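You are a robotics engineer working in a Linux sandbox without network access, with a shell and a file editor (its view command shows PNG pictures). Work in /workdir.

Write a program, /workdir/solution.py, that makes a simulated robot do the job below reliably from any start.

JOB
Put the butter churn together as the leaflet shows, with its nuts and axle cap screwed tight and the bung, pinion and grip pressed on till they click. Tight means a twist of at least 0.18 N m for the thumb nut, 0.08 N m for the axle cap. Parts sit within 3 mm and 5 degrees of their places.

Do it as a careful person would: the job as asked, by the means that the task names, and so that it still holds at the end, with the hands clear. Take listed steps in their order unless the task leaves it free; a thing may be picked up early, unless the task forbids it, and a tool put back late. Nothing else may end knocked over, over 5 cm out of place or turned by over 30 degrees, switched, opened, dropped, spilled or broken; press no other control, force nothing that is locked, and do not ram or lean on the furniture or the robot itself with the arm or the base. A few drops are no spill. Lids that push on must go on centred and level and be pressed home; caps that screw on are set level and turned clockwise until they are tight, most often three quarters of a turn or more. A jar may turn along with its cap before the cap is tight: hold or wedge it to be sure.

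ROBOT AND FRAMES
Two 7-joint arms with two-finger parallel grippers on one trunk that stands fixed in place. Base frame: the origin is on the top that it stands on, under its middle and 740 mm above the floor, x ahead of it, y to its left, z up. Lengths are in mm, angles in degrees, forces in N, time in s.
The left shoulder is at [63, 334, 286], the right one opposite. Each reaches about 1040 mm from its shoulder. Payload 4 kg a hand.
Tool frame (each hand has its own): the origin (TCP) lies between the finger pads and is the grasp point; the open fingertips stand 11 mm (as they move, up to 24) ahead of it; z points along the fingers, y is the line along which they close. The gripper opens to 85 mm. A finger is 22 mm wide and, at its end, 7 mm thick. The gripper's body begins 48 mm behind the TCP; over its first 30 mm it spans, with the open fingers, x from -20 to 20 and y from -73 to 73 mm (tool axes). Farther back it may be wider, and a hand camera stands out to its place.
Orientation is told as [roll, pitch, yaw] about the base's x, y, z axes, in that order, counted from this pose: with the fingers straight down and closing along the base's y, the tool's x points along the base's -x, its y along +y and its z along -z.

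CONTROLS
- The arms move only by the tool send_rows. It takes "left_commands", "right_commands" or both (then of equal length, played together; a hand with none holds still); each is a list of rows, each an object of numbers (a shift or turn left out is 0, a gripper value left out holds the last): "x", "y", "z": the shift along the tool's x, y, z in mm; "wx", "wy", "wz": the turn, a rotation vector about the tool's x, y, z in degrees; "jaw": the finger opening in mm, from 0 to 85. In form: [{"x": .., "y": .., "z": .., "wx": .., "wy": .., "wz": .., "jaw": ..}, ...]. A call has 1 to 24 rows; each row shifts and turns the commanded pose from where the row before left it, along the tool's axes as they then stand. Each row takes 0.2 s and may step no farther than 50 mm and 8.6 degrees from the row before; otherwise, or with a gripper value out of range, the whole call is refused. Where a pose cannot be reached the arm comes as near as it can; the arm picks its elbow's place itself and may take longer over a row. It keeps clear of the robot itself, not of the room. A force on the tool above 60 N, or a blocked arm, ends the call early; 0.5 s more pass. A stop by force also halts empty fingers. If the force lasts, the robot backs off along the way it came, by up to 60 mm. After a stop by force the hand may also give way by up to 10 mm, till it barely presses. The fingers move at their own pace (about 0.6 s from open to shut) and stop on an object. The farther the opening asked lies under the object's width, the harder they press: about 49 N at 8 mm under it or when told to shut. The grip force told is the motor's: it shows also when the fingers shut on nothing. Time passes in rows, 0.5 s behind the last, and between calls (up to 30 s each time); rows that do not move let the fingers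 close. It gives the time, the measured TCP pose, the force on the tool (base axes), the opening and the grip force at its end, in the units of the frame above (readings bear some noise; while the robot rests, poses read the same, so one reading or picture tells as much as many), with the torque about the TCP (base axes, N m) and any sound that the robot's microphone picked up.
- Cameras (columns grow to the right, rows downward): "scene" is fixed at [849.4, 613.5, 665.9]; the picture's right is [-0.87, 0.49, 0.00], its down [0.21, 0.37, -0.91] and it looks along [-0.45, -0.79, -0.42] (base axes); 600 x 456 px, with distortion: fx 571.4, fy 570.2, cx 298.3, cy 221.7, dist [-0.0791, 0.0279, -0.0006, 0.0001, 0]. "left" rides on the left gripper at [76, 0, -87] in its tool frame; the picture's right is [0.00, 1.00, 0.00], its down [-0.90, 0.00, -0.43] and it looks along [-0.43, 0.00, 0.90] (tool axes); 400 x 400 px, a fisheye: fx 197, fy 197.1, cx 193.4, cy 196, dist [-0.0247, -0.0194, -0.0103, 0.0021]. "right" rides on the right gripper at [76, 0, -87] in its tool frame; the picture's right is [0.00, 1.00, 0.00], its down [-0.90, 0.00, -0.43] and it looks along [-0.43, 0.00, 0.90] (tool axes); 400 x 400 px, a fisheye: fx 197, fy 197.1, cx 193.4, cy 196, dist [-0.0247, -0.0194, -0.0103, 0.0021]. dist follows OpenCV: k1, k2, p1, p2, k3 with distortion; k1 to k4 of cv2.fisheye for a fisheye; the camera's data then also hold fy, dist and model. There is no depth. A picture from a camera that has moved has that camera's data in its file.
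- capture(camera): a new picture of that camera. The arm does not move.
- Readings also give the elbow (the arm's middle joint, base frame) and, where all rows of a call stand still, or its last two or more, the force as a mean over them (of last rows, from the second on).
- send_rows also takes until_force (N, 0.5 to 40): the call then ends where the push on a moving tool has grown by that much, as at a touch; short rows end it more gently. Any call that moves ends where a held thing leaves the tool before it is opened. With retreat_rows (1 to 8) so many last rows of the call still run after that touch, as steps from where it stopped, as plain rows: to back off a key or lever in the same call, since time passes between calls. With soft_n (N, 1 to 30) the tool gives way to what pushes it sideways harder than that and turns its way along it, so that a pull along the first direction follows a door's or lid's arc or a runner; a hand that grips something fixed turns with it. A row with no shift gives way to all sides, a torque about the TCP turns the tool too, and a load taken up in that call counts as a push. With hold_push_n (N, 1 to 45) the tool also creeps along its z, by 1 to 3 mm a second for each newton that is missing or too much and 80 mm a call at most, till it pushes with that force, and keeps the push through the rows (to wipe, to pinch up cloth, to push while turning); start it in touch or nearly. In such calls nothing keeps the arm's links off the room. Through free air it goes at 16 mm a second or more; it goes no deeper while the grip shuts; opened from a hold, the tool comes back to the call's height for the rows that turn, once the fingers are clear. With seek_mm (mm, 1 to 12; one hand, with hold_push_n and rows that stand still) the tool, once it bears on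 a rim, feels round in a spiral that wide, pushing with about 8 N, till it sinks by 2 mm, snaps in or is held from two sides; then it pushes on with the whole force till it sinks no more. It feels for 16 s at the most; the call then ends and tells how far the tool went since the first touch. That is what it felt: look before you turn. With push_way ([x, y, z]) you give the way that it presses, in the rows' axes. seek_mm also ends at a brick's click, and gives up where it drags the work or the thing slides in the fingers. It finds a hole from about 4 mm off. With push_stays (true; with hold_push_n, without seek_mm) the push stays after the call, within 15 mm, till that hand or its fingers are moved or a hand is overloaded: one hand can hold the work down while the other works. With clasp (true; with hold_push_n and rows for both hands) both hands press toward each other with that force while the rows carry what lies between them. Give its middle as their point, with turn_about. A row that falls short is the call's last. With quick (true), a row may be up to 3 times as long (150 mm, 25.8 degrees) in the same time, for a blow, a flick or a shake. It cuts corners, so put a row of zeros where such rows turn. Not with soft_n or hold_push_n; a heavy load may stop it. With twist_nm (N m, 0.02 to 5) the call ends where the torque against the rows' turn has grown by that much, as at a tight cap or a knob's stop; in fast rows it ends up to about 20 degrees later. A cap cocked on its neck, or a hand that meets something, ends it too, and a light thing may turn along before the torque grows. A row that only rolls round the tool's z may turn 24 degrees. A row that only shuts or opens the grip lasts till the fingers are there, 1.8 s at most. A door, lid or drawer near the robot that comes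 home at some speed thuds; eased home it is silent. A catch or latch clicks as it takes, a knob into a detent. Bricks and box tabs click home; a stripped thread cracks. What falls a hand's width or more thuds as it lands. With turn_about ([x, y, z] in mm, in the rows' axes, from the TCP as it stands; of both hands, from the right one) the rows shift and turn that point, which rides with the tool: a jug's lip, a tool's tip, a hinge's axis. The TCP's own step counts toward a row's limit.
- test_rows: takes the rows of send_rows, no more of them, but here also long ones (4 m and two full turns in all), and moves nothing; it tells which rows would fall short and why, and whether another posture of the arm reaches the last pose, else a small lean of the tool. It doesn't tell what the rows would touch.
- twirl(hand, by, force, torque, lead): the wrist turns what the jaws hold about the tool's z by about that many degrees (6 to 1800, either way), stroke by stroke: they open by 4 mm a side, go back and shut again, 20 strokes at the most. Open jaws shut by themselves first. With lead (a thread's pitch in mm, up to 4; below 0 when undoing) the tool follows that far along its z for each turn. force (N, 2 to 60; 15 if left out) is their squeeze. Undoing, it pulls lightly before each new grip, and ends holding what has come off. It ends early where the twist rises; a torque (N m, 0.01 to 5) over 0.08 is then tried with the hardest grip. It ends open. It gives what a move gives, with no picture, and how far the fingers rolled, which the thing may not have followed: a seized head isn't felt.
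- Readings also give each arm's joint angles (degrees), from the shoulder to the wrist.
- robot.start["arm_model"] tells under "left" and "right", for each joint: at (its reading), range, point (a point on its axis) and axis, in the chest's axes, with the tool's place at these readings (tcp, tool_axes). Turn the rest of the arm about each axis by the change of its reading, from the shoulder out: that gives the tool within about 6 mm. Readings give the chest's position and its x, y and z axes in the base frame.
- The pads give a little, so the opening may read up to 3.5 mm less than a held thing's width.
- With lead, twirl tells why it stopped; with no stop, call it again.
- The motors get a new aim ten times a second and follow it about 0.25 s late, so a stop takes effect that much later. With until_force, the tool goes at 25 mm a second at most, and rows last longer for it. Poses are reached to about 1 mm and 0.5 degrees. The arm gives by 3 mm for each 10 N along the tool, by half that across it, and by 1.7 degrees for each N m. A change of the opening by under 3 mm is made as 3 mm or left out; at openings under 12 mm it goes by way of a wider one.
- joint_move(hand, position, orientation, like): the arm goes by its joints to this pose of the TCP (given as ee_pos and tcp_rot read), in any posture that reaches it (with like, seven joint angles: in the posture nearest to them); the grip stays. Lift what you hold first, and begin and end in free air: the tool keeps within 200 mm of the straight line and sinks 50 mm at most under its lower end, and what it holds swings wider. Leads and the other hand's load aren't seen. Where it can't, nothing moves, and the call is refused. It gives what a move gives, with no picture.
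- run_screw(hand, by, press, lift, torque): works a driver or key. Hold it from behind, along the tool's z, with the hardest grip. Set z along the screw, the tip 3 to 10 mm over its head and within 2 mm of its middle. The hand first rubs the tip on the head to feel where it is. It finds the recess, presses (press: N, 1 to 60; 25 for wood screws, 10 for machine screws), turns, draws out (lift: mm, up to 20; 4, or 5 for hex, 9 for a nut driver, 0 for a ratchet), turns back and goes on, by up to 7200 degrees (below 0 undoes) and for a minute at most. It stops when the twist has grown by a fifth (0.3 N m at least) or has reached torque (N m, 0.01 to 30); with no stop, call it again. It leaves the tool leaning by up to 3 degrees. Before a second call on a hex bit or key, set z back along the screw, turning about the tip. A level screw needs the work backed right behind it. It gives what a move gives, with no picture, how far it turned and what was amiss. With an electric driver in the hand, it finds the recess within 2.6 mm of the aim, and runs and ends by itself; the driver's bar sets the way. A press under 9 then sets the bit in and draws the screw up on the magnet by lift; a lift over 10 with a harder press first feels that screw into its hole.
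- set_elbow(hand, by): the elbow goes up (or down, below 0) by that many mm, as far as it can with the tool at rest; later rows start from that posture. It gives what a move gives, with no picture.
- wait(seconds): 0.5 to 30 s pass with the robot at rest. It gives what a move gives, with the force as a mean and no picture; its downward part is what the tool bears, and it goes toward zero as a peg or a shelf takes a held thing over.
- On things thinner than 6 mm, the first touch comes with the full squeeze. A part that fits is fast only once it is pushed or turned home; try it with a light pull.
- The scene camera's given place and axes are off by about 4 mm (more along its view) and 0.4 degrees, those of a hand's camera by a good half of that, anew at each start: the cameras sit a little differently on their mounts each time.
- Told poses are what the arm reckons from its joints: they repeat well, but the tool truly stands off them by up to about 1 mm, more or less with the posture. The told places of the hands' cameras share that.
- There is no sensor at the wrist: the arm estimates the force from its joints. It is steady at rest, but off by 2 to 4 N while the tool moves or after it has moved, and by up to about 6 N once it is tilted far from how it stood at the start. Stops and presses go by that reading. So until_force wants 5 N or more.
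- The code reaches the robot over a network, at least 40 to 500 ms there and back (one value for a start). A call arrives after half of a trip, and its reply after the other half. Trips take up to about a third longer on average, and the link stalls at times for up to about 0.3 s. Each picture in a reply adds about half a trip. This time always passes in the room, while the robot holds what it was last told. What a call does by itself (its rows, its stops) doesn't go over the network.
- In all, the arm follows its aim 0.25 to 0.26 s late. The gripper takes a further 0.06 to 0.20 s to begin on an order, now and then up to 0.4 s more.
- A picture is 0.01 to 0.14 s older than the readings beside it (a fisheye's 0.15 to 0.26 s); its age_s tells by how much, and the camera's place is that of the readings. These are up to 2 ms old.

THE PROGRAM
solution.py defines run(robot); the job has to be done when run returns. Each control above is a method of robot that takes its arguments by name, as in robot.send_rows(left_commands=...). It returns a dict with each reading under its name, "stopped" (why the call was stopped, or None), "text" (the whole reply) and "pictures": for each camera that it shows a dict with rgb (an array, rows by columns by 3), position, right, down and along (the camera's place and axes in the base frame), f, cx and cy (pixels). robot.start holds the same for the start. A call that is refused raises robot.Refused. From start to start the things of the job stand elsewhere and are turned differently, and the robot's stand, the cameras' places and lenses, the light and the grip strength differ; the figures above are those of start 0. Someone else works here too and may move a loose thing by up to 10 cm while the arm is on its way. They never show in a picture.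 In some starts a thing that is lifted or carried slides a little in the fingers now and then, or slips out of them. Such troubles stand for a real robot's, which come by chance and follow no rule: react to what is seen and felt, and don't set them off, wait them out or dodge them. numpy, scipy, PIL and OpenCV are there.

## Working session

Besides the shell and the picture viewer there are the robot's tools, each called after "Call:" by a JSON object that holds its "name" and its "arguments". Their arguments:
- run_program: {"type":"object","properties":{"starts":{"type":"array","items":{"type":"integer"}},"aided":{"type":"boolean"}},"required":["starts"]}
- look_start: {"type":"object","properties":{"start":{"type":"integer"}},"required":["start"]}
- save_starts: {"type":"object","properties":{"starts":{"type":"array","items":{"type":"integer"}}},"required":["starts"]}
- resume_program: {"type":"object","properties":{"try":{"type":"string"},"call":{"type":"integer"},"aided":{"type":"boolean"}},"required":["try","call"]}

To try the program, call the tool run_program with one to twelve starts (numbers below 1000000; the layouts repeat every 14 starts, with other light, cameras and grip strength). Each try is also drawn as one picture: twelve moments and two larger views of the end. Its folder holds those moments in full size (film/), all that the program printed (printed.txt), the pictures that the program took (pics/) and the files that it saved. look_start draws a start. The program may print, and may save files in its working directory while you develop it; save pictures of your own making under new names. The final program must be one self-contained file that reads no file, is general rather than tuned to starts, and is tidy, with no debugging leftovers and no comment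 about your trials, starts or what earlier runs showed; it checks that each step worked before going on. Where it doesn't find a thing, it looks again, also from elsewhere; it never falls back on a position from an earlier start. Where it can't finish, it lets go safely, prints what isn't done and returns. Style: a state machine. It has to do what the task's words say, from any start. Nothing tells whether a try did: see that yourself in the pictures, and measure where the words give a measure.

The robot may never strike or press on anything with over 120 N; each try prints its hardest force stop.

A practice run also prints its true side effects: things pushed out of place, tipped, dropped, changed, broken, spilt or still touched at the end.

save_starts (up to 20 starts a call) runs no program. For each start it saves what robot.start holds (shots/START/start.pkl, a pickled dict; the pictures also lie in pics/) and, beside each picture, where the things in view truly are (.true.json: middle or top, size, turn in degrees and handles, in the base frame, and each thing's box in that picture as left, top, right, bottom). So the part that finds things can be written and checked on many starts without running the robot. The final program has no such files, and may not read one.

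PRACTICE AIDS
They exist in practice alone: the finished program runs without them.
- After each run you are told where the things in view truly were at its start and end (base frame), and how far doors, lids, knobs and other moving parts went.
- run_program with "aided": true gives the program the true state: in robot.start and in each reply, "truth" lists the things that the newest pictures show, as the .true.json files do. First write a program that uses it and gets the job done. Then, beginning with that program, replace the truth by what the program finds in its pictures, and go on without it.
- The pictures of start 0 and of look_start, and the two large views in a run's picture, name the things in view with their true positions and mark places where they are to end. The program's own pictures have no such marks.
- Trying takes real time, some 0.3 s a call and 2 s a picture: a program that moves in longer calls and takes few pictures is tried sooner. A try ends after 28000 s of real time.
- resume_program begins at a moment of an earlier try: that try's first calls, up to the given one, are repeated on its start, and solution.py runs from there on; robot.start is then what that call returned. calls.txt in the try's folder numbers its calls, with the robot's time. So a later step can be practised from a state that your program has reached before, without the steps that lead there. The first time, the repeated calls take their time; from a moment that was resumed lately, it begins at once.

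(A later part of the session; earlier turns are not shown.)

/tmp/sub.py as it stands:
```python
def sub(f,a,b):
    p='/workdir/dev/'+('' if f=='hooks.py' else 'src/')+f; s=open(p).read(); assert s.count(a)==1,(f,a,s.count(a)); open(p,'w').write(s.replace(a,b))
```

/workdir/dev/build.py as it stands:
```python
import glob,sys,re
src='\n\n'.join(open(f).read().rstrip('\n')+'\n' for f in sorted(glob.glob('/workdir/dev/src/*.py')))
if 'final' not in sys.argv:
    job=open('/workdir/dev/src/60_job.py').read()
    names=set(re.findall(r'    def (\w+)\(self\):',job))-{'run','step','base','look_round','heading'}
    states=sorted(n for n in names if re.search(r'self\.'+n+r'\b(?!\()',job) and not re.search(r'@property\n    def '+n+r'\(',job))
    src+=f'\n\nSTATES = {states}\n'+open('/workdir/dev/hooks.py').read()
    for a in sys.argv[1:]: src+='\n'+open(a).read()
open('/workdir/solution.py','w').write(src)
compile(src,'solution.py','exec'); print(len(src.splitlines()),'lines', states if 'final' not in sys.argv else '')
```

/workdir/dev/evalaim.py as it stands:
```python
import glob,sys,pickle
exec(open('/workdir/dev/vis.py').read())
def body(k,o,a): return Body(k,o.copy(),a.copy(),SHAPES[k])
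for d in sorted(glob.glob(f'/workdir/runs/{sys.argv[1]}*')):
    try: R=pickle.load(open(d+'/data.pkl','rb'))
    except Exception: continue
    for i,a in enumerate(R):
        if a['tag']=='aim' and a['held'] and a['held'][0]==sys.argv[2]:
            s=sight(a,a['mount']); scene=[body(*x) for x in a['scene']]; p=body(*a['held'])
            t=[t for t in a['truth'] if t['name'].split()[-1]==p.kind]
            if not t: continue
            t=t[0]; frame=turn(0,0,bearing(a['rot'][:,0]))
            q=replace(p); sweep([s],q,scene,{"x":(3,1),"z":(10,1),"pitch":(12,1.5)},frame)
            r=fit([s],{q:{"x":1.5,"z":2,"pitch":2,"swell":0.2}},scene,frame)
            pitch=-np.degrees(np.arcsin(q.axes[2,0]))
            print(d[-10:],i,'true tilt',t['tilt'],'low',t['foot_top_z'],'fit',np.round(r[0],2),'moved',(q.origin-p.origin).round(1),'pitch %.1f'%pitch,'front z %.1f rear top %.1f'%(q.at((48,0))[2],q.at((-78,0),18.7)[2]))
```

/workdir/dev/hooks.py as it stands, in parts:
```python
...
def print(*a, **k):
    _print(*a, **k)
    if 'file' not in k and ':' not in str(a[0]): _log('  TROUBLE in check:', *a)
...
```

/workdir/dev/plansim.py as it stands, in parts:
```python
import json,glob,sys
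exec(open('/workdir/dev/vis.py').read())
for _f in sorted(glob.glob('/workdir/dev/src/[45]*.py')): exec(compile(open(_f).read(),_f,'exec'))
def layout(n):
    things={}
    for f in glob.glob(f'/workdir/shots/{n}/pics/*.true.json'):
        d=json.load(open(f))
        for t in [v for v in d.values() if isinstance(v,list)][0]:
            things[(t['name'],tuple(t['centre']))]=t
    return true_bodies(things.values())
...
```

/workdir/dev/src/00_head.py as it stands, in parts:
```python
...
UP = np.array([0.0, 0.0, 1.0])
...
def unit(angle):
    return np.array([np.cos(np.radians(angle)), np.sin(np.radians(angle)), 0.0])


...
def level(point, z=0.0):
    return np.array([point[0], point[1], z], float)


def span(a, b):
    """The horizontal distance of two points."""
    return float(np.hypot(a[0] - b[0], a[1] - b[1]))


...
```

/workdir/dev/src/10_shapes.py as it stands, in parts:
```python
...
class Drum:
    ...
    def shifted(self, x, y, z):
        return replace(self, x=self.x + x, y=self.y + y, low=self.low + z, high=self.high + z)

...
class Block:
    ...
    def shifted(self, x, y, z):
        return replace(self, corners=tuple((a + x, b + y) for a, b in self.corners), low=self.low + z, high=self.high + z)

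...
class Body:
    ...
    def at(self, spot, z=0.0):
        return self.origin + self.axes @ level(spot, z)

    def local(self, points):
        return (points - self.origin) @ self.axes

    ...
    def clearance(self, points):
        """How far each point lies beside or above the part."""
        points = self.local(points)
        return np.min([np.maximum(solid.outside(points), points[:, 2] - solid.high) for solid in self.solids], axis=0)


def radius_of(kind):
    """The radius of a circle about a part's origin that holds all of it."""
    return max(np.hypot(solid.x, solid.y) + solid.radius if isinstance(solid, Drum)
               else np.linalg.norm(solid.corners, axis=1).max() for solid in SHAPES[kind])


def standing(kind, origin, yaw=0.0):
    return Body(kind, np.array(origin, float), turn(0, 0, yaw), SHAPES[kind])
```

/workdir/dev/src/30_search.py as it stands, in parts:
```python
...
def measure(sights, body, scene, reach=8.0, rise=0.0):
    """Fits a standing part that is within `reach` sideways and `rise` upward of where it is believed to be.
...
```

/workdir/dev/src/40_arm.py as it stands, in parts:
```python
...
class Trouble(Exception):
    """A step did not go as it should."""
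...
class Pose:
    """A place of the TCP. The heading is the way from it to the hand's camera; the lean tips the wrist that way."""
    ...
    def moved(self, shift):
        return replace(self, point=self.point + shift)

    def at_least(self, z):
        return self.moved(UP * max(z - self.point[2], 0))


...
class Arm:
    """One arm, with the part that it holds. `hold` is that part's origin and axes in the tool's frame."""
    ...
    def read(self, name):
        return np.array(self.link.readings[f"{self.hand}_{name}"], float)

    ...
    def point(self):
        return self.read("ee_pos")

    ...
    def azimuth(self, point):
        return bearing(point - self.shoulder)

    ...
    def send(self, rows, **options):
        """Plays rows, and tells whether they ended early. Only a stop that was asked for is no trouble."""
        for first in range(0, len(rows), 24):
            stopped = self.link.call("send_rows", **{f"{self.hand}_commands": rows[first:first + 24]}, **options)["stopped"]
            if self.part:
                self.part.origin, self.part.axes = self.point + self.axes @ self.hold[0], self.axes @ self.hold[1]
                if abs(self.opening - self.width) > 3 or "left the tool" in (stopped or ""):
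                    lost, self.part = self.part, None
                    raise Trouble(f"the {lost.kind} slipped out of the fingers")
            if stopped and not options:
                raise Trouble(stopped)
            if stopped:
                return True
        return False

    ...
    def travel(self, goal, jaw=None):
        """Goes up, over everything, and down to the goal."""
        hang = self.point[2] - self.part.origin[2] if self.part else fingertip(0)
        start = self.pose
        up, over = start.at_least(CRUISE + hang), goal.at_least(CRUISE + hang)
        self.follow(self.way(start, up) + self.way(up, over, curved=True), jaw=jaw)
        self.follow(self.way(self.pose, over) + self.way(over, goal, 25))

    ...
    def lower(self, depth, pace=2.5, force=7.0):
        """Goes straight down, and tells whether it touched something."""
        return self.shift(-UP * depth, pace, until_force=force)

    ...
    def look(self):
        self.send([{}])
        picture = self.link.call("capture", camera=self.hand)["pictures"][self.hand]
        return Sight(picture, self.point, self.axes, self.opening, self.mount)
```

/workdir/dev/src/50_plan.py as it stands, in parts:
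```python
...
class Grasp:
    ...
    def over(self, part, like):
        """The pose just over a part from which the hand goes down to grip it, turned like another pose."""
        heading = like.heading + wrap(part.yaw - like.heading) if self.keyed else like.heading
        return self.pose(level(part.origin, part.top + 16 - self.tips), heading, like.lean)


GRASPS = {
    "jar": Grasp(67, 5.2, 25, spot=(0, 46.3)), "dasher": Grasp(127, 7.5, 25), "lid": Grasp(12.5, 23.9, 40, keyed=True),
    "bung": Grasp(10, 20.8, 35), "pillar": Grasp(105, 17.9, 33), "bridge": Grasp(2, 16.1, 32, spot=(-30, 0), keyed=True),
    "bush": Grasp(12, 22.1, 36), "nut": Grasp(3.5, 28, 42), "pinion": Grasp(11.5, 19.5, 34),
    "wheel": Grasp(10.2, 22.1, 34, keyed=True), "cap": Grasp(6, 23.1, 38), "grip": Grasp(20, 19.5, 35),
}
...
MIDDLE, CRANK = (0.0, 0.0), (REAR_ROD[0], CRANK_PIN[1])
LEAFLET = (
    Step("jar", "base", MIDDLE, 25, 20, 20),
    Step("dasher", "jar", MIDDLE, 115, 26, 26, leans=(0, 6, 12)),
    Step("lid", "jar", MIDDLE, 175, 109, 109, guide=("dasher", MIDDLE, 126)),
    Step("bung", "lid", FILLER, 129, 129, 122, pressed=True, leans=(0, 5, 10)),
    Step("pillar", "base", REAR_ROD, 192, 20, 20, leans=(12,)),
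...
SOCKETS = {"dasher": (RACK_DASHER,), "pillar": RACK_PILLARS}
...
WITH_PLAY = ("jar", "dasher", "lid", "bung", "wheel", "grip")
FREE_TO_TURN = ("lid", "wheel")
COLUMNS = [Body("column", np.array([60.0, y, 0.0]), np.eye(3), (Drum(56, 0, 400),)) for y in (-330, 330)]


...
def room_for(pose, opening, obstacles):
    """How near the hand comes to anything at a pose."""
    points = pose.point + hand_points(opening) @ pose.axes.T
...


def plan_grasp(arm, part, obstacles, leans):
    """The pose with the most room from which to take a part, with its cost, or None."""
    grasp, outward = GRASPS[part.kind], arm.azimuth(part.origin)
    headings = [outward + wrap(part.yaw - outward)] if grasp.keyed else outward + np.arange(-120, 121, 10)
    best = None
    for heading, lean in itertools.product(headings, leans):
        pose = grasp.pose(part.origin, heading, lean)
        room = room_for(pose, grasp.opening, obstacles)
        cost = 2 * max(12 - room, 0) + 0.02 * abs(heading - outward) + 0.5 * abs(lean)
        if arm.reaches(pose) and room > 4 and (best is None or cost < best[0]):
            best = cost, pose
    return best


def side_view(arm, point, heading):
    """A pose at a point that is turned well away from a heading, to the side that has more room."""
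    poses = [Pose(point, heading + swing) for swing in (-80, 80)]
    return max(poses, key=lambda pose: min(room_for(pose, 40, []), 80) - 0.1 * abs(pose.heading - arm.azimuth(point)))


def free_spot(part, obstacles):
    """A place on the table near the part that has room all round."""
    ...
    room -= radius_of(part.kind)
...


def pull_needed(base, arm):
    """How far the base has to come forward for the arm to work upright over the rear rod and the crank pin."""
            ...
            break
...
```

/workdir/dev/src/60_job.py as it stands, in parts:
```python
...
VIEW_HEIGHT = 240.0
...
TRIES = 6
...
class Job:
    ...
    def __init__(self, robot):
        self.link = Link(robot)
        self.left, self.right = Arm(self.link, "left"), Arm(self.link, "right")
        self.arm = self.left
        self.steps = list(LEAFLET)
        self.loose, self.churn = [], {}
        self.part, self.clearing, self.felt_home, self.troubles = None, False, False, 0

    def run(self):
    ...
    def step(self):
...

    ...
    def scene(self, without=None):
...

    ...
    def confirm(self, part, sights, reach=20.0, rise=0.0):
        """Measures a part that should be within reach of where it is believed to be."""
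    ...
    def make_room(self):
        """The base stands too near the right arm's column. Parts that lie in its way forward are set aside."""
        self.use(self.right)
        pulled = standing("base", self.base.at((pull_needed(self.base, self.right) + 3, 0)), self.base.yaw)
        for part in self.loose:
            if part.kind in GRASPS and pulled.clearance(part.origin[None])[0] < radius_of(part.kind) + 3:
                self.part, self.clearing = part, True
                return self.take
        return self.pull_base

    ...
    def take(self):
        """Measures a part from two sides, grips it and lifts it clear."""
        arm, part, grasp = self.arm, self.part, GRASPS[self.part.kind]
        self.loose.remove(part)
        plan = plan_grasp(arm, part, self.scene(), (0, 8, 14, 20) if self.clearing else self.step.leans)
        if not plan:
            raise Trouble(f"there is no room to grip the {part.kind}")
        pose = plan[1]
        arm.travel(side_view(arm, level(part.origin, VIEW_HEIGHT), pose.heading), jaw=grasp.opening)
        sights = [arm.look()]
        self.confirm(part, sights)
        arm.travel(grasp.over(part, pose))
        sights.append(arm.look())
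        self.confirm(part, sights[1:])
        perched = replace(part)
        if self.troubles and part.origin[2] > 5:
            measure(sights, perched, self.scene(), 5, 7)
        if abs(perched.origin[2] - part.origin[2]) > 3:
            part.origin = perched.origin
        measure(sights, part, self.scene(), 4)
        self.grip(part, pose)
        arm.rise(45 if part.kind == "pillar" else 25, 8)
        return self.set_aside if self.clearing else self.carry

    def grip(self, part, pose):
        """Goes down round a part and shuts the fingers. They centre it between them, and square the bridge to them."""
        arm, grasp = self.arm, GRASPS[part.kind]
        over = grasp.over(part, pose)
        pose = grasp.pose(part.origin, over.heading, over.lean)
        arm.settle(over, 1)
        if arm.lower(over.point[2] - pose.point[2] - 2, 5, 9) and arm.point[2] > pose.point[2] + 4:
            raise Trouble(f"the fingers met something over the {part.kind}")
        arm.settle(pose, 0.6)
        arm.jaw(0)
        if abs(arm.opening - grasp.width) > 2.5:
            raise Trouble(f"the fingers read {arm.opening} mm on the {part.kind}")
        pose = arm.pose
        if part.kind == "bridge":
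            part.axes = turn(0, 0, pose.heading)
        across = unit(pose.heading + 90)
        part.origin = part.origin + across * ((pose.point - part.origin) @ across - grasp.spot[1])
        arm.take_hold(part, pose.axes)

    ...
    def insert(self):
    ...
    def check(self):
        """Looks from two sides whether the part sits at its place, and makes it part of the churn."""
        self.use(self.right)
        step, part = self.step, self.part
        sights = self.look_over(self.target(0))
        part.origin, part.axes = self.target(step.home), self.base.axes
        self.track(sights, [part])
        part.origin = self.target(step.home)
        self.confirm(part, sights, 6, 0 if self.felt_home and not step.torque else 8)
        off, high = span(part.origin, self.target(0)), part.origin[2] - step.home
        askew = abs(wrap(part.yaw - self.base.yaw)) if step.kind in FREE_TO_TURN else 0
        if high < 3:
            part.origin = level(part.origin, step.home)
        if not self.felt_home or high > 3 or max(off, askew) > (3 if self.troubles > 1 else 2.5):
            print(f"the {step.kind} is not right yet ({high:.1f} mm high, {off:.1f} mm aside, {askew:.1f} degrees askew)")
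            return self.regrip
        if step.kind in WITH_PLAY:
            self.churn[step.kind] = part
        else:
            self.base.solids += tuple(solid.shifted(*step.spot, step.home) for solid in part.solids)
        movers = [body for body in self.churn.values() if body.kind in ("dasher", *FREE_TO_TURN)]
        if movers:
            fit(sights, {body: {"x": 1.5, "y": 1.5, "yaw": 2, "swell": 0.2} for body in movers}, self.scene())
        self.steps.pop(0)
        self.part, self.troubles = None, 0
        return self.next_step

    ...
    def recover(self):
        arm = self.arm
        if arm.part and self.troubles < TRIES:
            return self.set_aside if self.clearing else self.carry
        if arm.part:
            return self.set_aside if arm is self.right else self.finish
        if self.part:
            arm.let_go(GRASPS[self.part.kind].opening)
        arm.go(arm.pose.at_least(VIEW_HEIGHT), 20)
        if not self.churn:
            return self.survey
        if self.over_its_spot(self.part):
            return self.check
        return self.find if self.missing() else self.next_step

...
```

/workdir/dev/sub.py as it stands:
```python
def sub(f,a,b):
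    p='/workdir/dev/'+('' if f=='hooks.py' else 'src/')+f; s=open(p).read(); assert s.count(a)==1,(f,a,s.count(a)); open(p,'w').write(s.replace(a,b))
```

```bash
cd /workdir && python3 - <<'EOF'
import sys; sys.path.insert(0,'/workdir/dev')
from sub import sub
sub('40_arm.py','''                if abs(self.opening - self.width) > 3 or "left the tool" in (stopped or ""):''','''                if self.opening < self.width - 3 or "left the tool" in (stopped or ""):''')
sub('50_plan.py','''def plan_grasp(arm, part, obstacles, leans):
    """The pose with the most room from which to take a part, with its cost, or None."""''','''def plan_grasp(arm, part, obstacles, leans, blocked=()):
    """The pose with the most room from which to take a part, with its cost, or None. It shuns blocked headings."""''')
sub('50_plan.py','''        cost = 2 * max(12 - room, 0) + 0.02 * abs(heading - outward) + 0.5 * abs(lean)
''','''        cost = 2 * max(12 - room, 0) + 0.02 * abs(heading - outward) + 0.5 * abs(lean)
        cost += sum(max(40 - abs(heading - other), 0) for other in blocked)
''')
sub('50_plan.py','''def side_view(arm, point, heading):
    """A pose at a point that is turned well away from a heading, to the side that has more room."""
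    poses = [Pose(point, heading + swing) for swing in (-80, 80)]
    return max(poses, key=lambda pose: min(room_for(pose, 40, []), 80) - 0.1 * abs(pose.heading - arm.azimuth(point)))
''','''def side_view(point, heading):
    """A pose at a point that is turned well away from a heading, with the camera away from the arms' columns."""
    poses = [Pose(point, heading + swing) for swing in (-80, 80)]
    return max(poses, key=lambda pose: min(span(point + 90 * unit(pose.heading), column.origin) for column in COLUMNS))
''')
sub('60_job.py','''        self.part, self.clearing, self.felt_home, self.troubles = None, False, False, 0
''','''        self.part, self.clearing, self.felt_home = None, False, False
        self.troubles, self.blocked = 0, []
''')
sub('60_job.py','''radius_of(part.kind) + 3:''','''radius_of(part.kind) + 20:''')
sub('60_job.py','''        plan = plan_grasp(arm, part, self.scene(), (0, 8, 14, 20) if self.clearing else self.step.leans)
        if not plan:
            raise Trouble(f"there is no room to grip the {part.kind}")
        pose = plan[1]
        arm.travel(side_view(arm, level(part.origin, VIEW_HEIGHT), pose.heading), jaw=grasp.opening)
        sights = [arm.look()]
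        self.confirm(part, sights)
        arm.travel(grasp.over(part, pose))
        sights.append(arm.look())
''','''        plan = plan_grasp(arm, part, self.scene(), CLEARING_LEANS if self.clearing else self.step.leans, self.blocked)
        if not plan:
            raise Trouble(f"there is no room to grip the {part.kind}")
        pose = plan[1]
        arm.travel(side_view(level(part.origin, VIEW_HEIGHT), pose.heading), jaw=grasp.opening)
        sights = [arm.look()]
        self.confirm(part, sights)
        arm.travel(grasp.over(part, pose).at_least(VIEW_HEIGHT))
        self.descend(grasp.over(part, pose))
        sights.append(arm.look())
''')
sub('60_job.py','''        measure(sights, part, self.scene(), 4)
        self.grip(part, pose)''','''        measure(sights, part, self.scene(), 10)
        self.grip(part, pose)''')
sub('60_job.py','''    def grip(self, part, pose):
''','''    def descend(self, pose, allowed=0.0):
        """Takes the open hand down to a pose. A touch counts as trouble unless it is within the last few mm."""
        arm = self.arm
        if arm.lower(arm.point[2] - pose.point[2], 5, 10) and arm.point[2] > pose.point[2] + allowed:
            self.blocked.append(pose.heading)
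            raise Trouble(f"the hand met something over the {self.part.kind}")

    def grip(self, part, pose):
''')
sub('60_job.py','''        if arm.lower(over.point[2] - pose.point[2] - 2, 5, 9) and arm.point[2] > pose.point[2] + 4:
            raise Trouble(f"the fingers met something over the {part.kind}")
''','''        self.descend(pose.moved(2 * UP), 2)
''')
sub('60_job.py','''        self.part, self.troubles = None, 0
        return self.next_step''','''        self.part, self.troubles, self.blocked = None, 0, []
        return self.next_step''')
sub('60_job.py','''        if arm.part and self.troubles < TRIES:
            return self.set_aside if self.clearing else self.carry
        if arm.part:
            return self.set_aside if arm is self.right else self.finish
''','''        if arm.part and self.troubles < TRIES:
            self.clearing |= self.troubles == TRIES // 2 and arm.part.kind not in ("jar", *SOCKETS)
            return self.set_aside if self.clearing else self.carry
        if arm.part:
            return self.set_aside if arm is self.right else self.finish
''')
sub('50_plan.py','''FREE_TO_TURN = ("lid", "wheel")
''','''FREE_TO_TURN = ("lid", "wheel")
CLEARING_LEANS = (0, 8, 14, 20, 26)
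''')
EOF
cat > /tmp/ps2.py <<'EOF'
__name__='x'
exec(open('/workdir/dev/plansim.py').read())
right,left=Arm(L,'right'),Arm(L,'left')
for n in range(14):
    out=[]
    for dy in (-8,8):
        bs=layout(n); base=[b for b in bs if b.kind=='base'][0]; loose=[b for b in bs if b is not base]
        pull=pull_needed(base,right); msg=[]
        pulled=standing('base',base.at((pull+3,0)),base.yaw)
        for p in list(loose):
            if p.kind in GRASPS and pulled.clearance(p.origin[None])[0] < radius_of(p.kind)+20:
                a=plan_grasp(right,p,[b for b in loose if b is not p]+[base],CLEARING_LEANS); loose.remove(p)
                spot=free_spot(p,loose+[base]); loose.append(standing(p.kind,spot,right.azimuth(spot)))
                msg.append(f'PRE {p.kind} lean {a and a[1].lean} to {base.local(spot)[:2].round()}')
        base=standing('base',base.at((pull+2,0)),base.yaw+dy)
        for st in LEAFLET:
            arm=left if st.kind=='jar' else right
            parts=[p for p in loose if p.kind==st.kind]
            plans=[(plan_grasp(arm,p,[b for b in loose if b is not p]+[base],st.leans),p) for p in parts]
            plans=[(a[0],a[1],p) for a,p in plans if a]
            if plans:
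                c,pose,p=min(plans,key=lambda e:e[0])
            else:
                p=parts[0]; a=plan_grasp(arm,p,[b for b in loose if b is not p]+[base],CLEARING_LEANS)
                msg.append(f'{p.kind} ASIDE lean {a[1].lean} room {room_for(a[1],GRASPS[p.kind].opening,[b for b in loose if b is not p]+[base]):.0f}' if a else f'{p.kind} NONE {base.local(p.origin).round()}')
            loose.remove(p)
            base.solids+=tuple(s.shifted(*st.spot,st.home) for s in p.solids) if st.onto=='base' or st.spot==MIDDLE else ()
        out.append(f'[{dy}] '+'; '.join(msg))
    print(n,'pull',pull,' | '.join(out))
EOF
python3 /tmp/ps2.py
```

```text
0 pull 17 [-8]  | [8] 
1 pull 28 [-8] PRE wheel lean 0 to [175. 258.]; PRE nut lean 0 to [ 175. -113.] | [8] PRE wheel lean 0 to [175. 258.]; PRE nut lean 0 to [ 175. -113.]
2 pull 24 [-8] PRE pinion lean 0 to [210. -65.]; wheel ASIDE lean 8 room 26 | [8] PRE pinion lean 0 to [210. -65.]; wheel ASIDE lean 8 room 9
3 pull 11 [-8] PRE pinion lean 0 to [176.  86.] | [8] PRE pinion lean 0 to [176.  86.]
4 pull 27 [-8] PRE wheel lean 8 to [  -3. -219.] | [8] PRE wheel lean 8 to [  -3. -219.]
5 pull 24 [-8] PRE nut lean 0 to [170. -75.] | [8] PRE nut lean 0 to [170. -75.]
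6 pull 34 [-8] PRE wheel lean 0 to [103. 230.] | [8] PRE wheel lean 0 to [103. 230.]
7 pull 25 [-8] PRE wheel lean 0 to [121. 256.] | [8] PRE wheel lean 0 to [121. 256.]
8 pull 40 [-8] PRE nut lean 0 to [170.  -5.] | [8] PRE nut lean 0 to [170.  -5.]
9 pull 24 [-8] PRE wheel lean 0 to [210.  35.]; PRE pinion lean 0 to [100. 195.] | [8] PRE wheel lean 0 to [210.  35.]; PRE pinion lean 0 to [100. 195.]
10 pull 5 [-8] PRE wheel lean 0 to [ 169. -238.] | [8] PRE wheel lean 0 to [ 169. -238.]
11 pull 14 [-8]  | [8] 
12 pull 24 [-8] PRE pinion lean 0 to [180.  75.]; wheel ASIDE lean 14 room 24 | [8] PRE pinion lean 0 to [180.  75.]; nut ASIDE lean 14 room 12; wheel ASIDE lean 14 room 6; cap ASIDE lean 8 room 12
13 pull 22 [-8] pinion ASIDE lean 8 room 12 | [8] 
```

```bash
cd /workdir && python3 - <<'EOF'
import sys; sys.path.insert(0,'/workdir/dev')
from sub import sub
sub('60_job.py','''< radius_of(part.kind) + 20:''','''< max(radius_of(part.kind) + 4, 32):''')
EOF
python3 /tmp/ps2.py; python3 - <<'EOF'
import re,glob,collections
v=collections.defaultdict(list)
for f in sorted(glob.glob('/workdir/runs/020_*/log.txt')):
    st=None;first=False
    for l in open(f):
        if not l.startswith(' '): st=' '.join(l.split()[:2]); first=True
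        m=re.match(r'    fit ([\d.]+)/(\d+) moved .* base ',l)
        if m and first: v[st].append(float(m.group(1))); first=False
for k,x in v.items(): print(k,len(x),min(x),round(sum(x)/len(x),2))
EOF
```

```text
0 pull 17 [-8]  | [8] 
1 pull 28 [-8] PRE wheel lean 0 to [175. 258.]; PRE nut lean 0 to [ 175. -113.] | [8] PRE wheel lean 0 to [175. 258.]; PRE nut lean 0 to [ 175. -113.]
2 pull 24 [-8] PRE pinion lean 0 to [210. -65.]; wheel ASIDE lean 8 room 26 | [8] PRE pinion lean 0 to [210. -65.]; wheel ASIDE lean 8 room 9
3 pull 11 [-8] PRE pinion lean 0 to [176.  86.] | [8] PRE pinion lean 0 to [176.  86.]
4 pull 27 [-8] PRE wheel lean 8 to [  -3. -219.] | [8] PRE wheel lean 8 to [  -3. -219.]
5 pull 24 [-8] PRE nut lean 0 to [170. -75.] | [8] PRE nut lean 0 to [170. -75.]
6 pull 34 [-8] PRE wheel lean 0 to [103. 230.] | [8] PRE wheel lean 0 to [103. 230.]
7 pull 25 [-8] PRE wheel lean 0 to [121. 256.] | [8] PRE wheel lean 0 to [121. 256.]
8 pull 40 [-8] PRE nut lean 0 to [170.  -5.] | [8] PRE nut lean 0 to [170.  -5.]
9 pull 24 [-8] PRE wheel lean 0 to [210.  35.]; PRE pinion lean 0 to [100. 195.] | [8] PRE wheel lean 0 to [210.  35.]; PRE pinion lean 0 to [100. 195.]
10 pull 5 [-8] PRE wheel lean 0 to [ 169. -238.] | [8] PRE wheel lean 0 to [ 169. -238.]
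11 pull 14 [-8]  | [8] 
12 pull 24 [-8] PRE pinion lean 0 to [180.  75.]; wheel ASIDE lean 14 room 24 | [8] PRE pinion lean 0 to [180.  75.]; nut ASIDE lean 14 room 12; wheel ASIDE lean 14 room 6; cap ASIDE lean 8 room 12
13 pull 22 [-8] pinion ASIDE lean 8 room 12 | [8] 
survey jar 12 0.48 0.57
pull_base jar 12 0.73 0.78
next_step jar 12 0.65 0.72
thread_jar jar 10 0.58 0.65
aim jar 10 0.67 0.75
check jar 10 0.64 0.7
aim dasher 11 0.71 0.75
check dasher 11 0.64 0.7
aim lid 10 0.81 0.85
check lid 11 0.73 0.77
aim bung 10 0.71 0.75
check bung 10 0.72 0.78
aim pillar 30 0.65 0.74
check pillar 30 0.64 0.73
aim bridge 10 0.64 0.72
check bridge 10 0.75 0.8
aim bush 10 0.65 0.73
check bush 10 0.59 0.68
aim nut 18 0.59 0.65
check nut 18 0.64 0.7
aim pinion 7 0.62 0.7
check pinion 7 0.59 0.65
aim wheel 7 0.63 0.7
check wheel 15 0.33 0.51
aim cap 6 0.49 0.6
check cap 28 0.24 0.31
```

```bash
cd /workdir && sed -i 's/< radius_of(p.kind)+20/< max(radius_of(p.kind)+4,32)/' /tmp/ps2.py && python3 /tmp/ps2.py | cut -c1-220 && python3 dev/build.py
```

```text
0 pull 17 [-8]  | [8] 
1 pull 28 [-8] PRE nut lean 0 to [ 175. -113.] | [8] PRE nut lean 0 to [ 175. -113.]
2 pull 24 [-8] pinion ASIDE lean 14 room 19; wheel ASIDE lean 8 room 26 | [8] wheel ASIDE lean 8 room 9
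3 pull 11 [-8] PRE pinion lean 0 to [176.  86.] | [8] PRE pinion lean 0 to [176.  86.]
4 pull 27 [-8] wheel ASIDE lean 8 room 17 | [8] wheel ASIDE lean 8 room 6
5 pull 24 [-8] PRE nut lean 0 to [170. -75.] | [8] PRE nut lean 0 to [170. -75.]
6 pull 34 [-8]  | [8] 
7 pull 25 [-8]  | [8] wheel ASIDE lean 14 room 13
8 pull 40 [-8] PRE nut lean 0 to [170.  -5.] | [8] PRE nut lean 0 to [170.  -5.]
9 pull 24 [-8] PRE pinion lean 0 to [180.  65.] | [8] PRE pinion lean 0 to [180.  65.]
10 pull 5 [-8]  | [8] 
11 pull 14 [-8]  | [8] 
12 pull 24 [-8] PRE pinion lean 0 to [180.  75.]; wheel ASIDE lean 14 room 24 | [8] PRE pinion lean 0 to [180.  75.]; nut ASIDE lean 14 room 12; wheel ASIDE lean 14 room 6; cap ASIDE lean 8 room 12
13 pull 22 [-8] pinion ASIDE lean 8 room 12 | [8] 
1446 lines ['aim', 'carry', 'check', 'find', 'finish', 'insert', 'make_room', 'next_step', 'press', 'press_on_top', 'pull_base', 'recover', 'regrip', 'release', 'screw', 'set_aside', 'survey', 'take', 'thread_jar']
```

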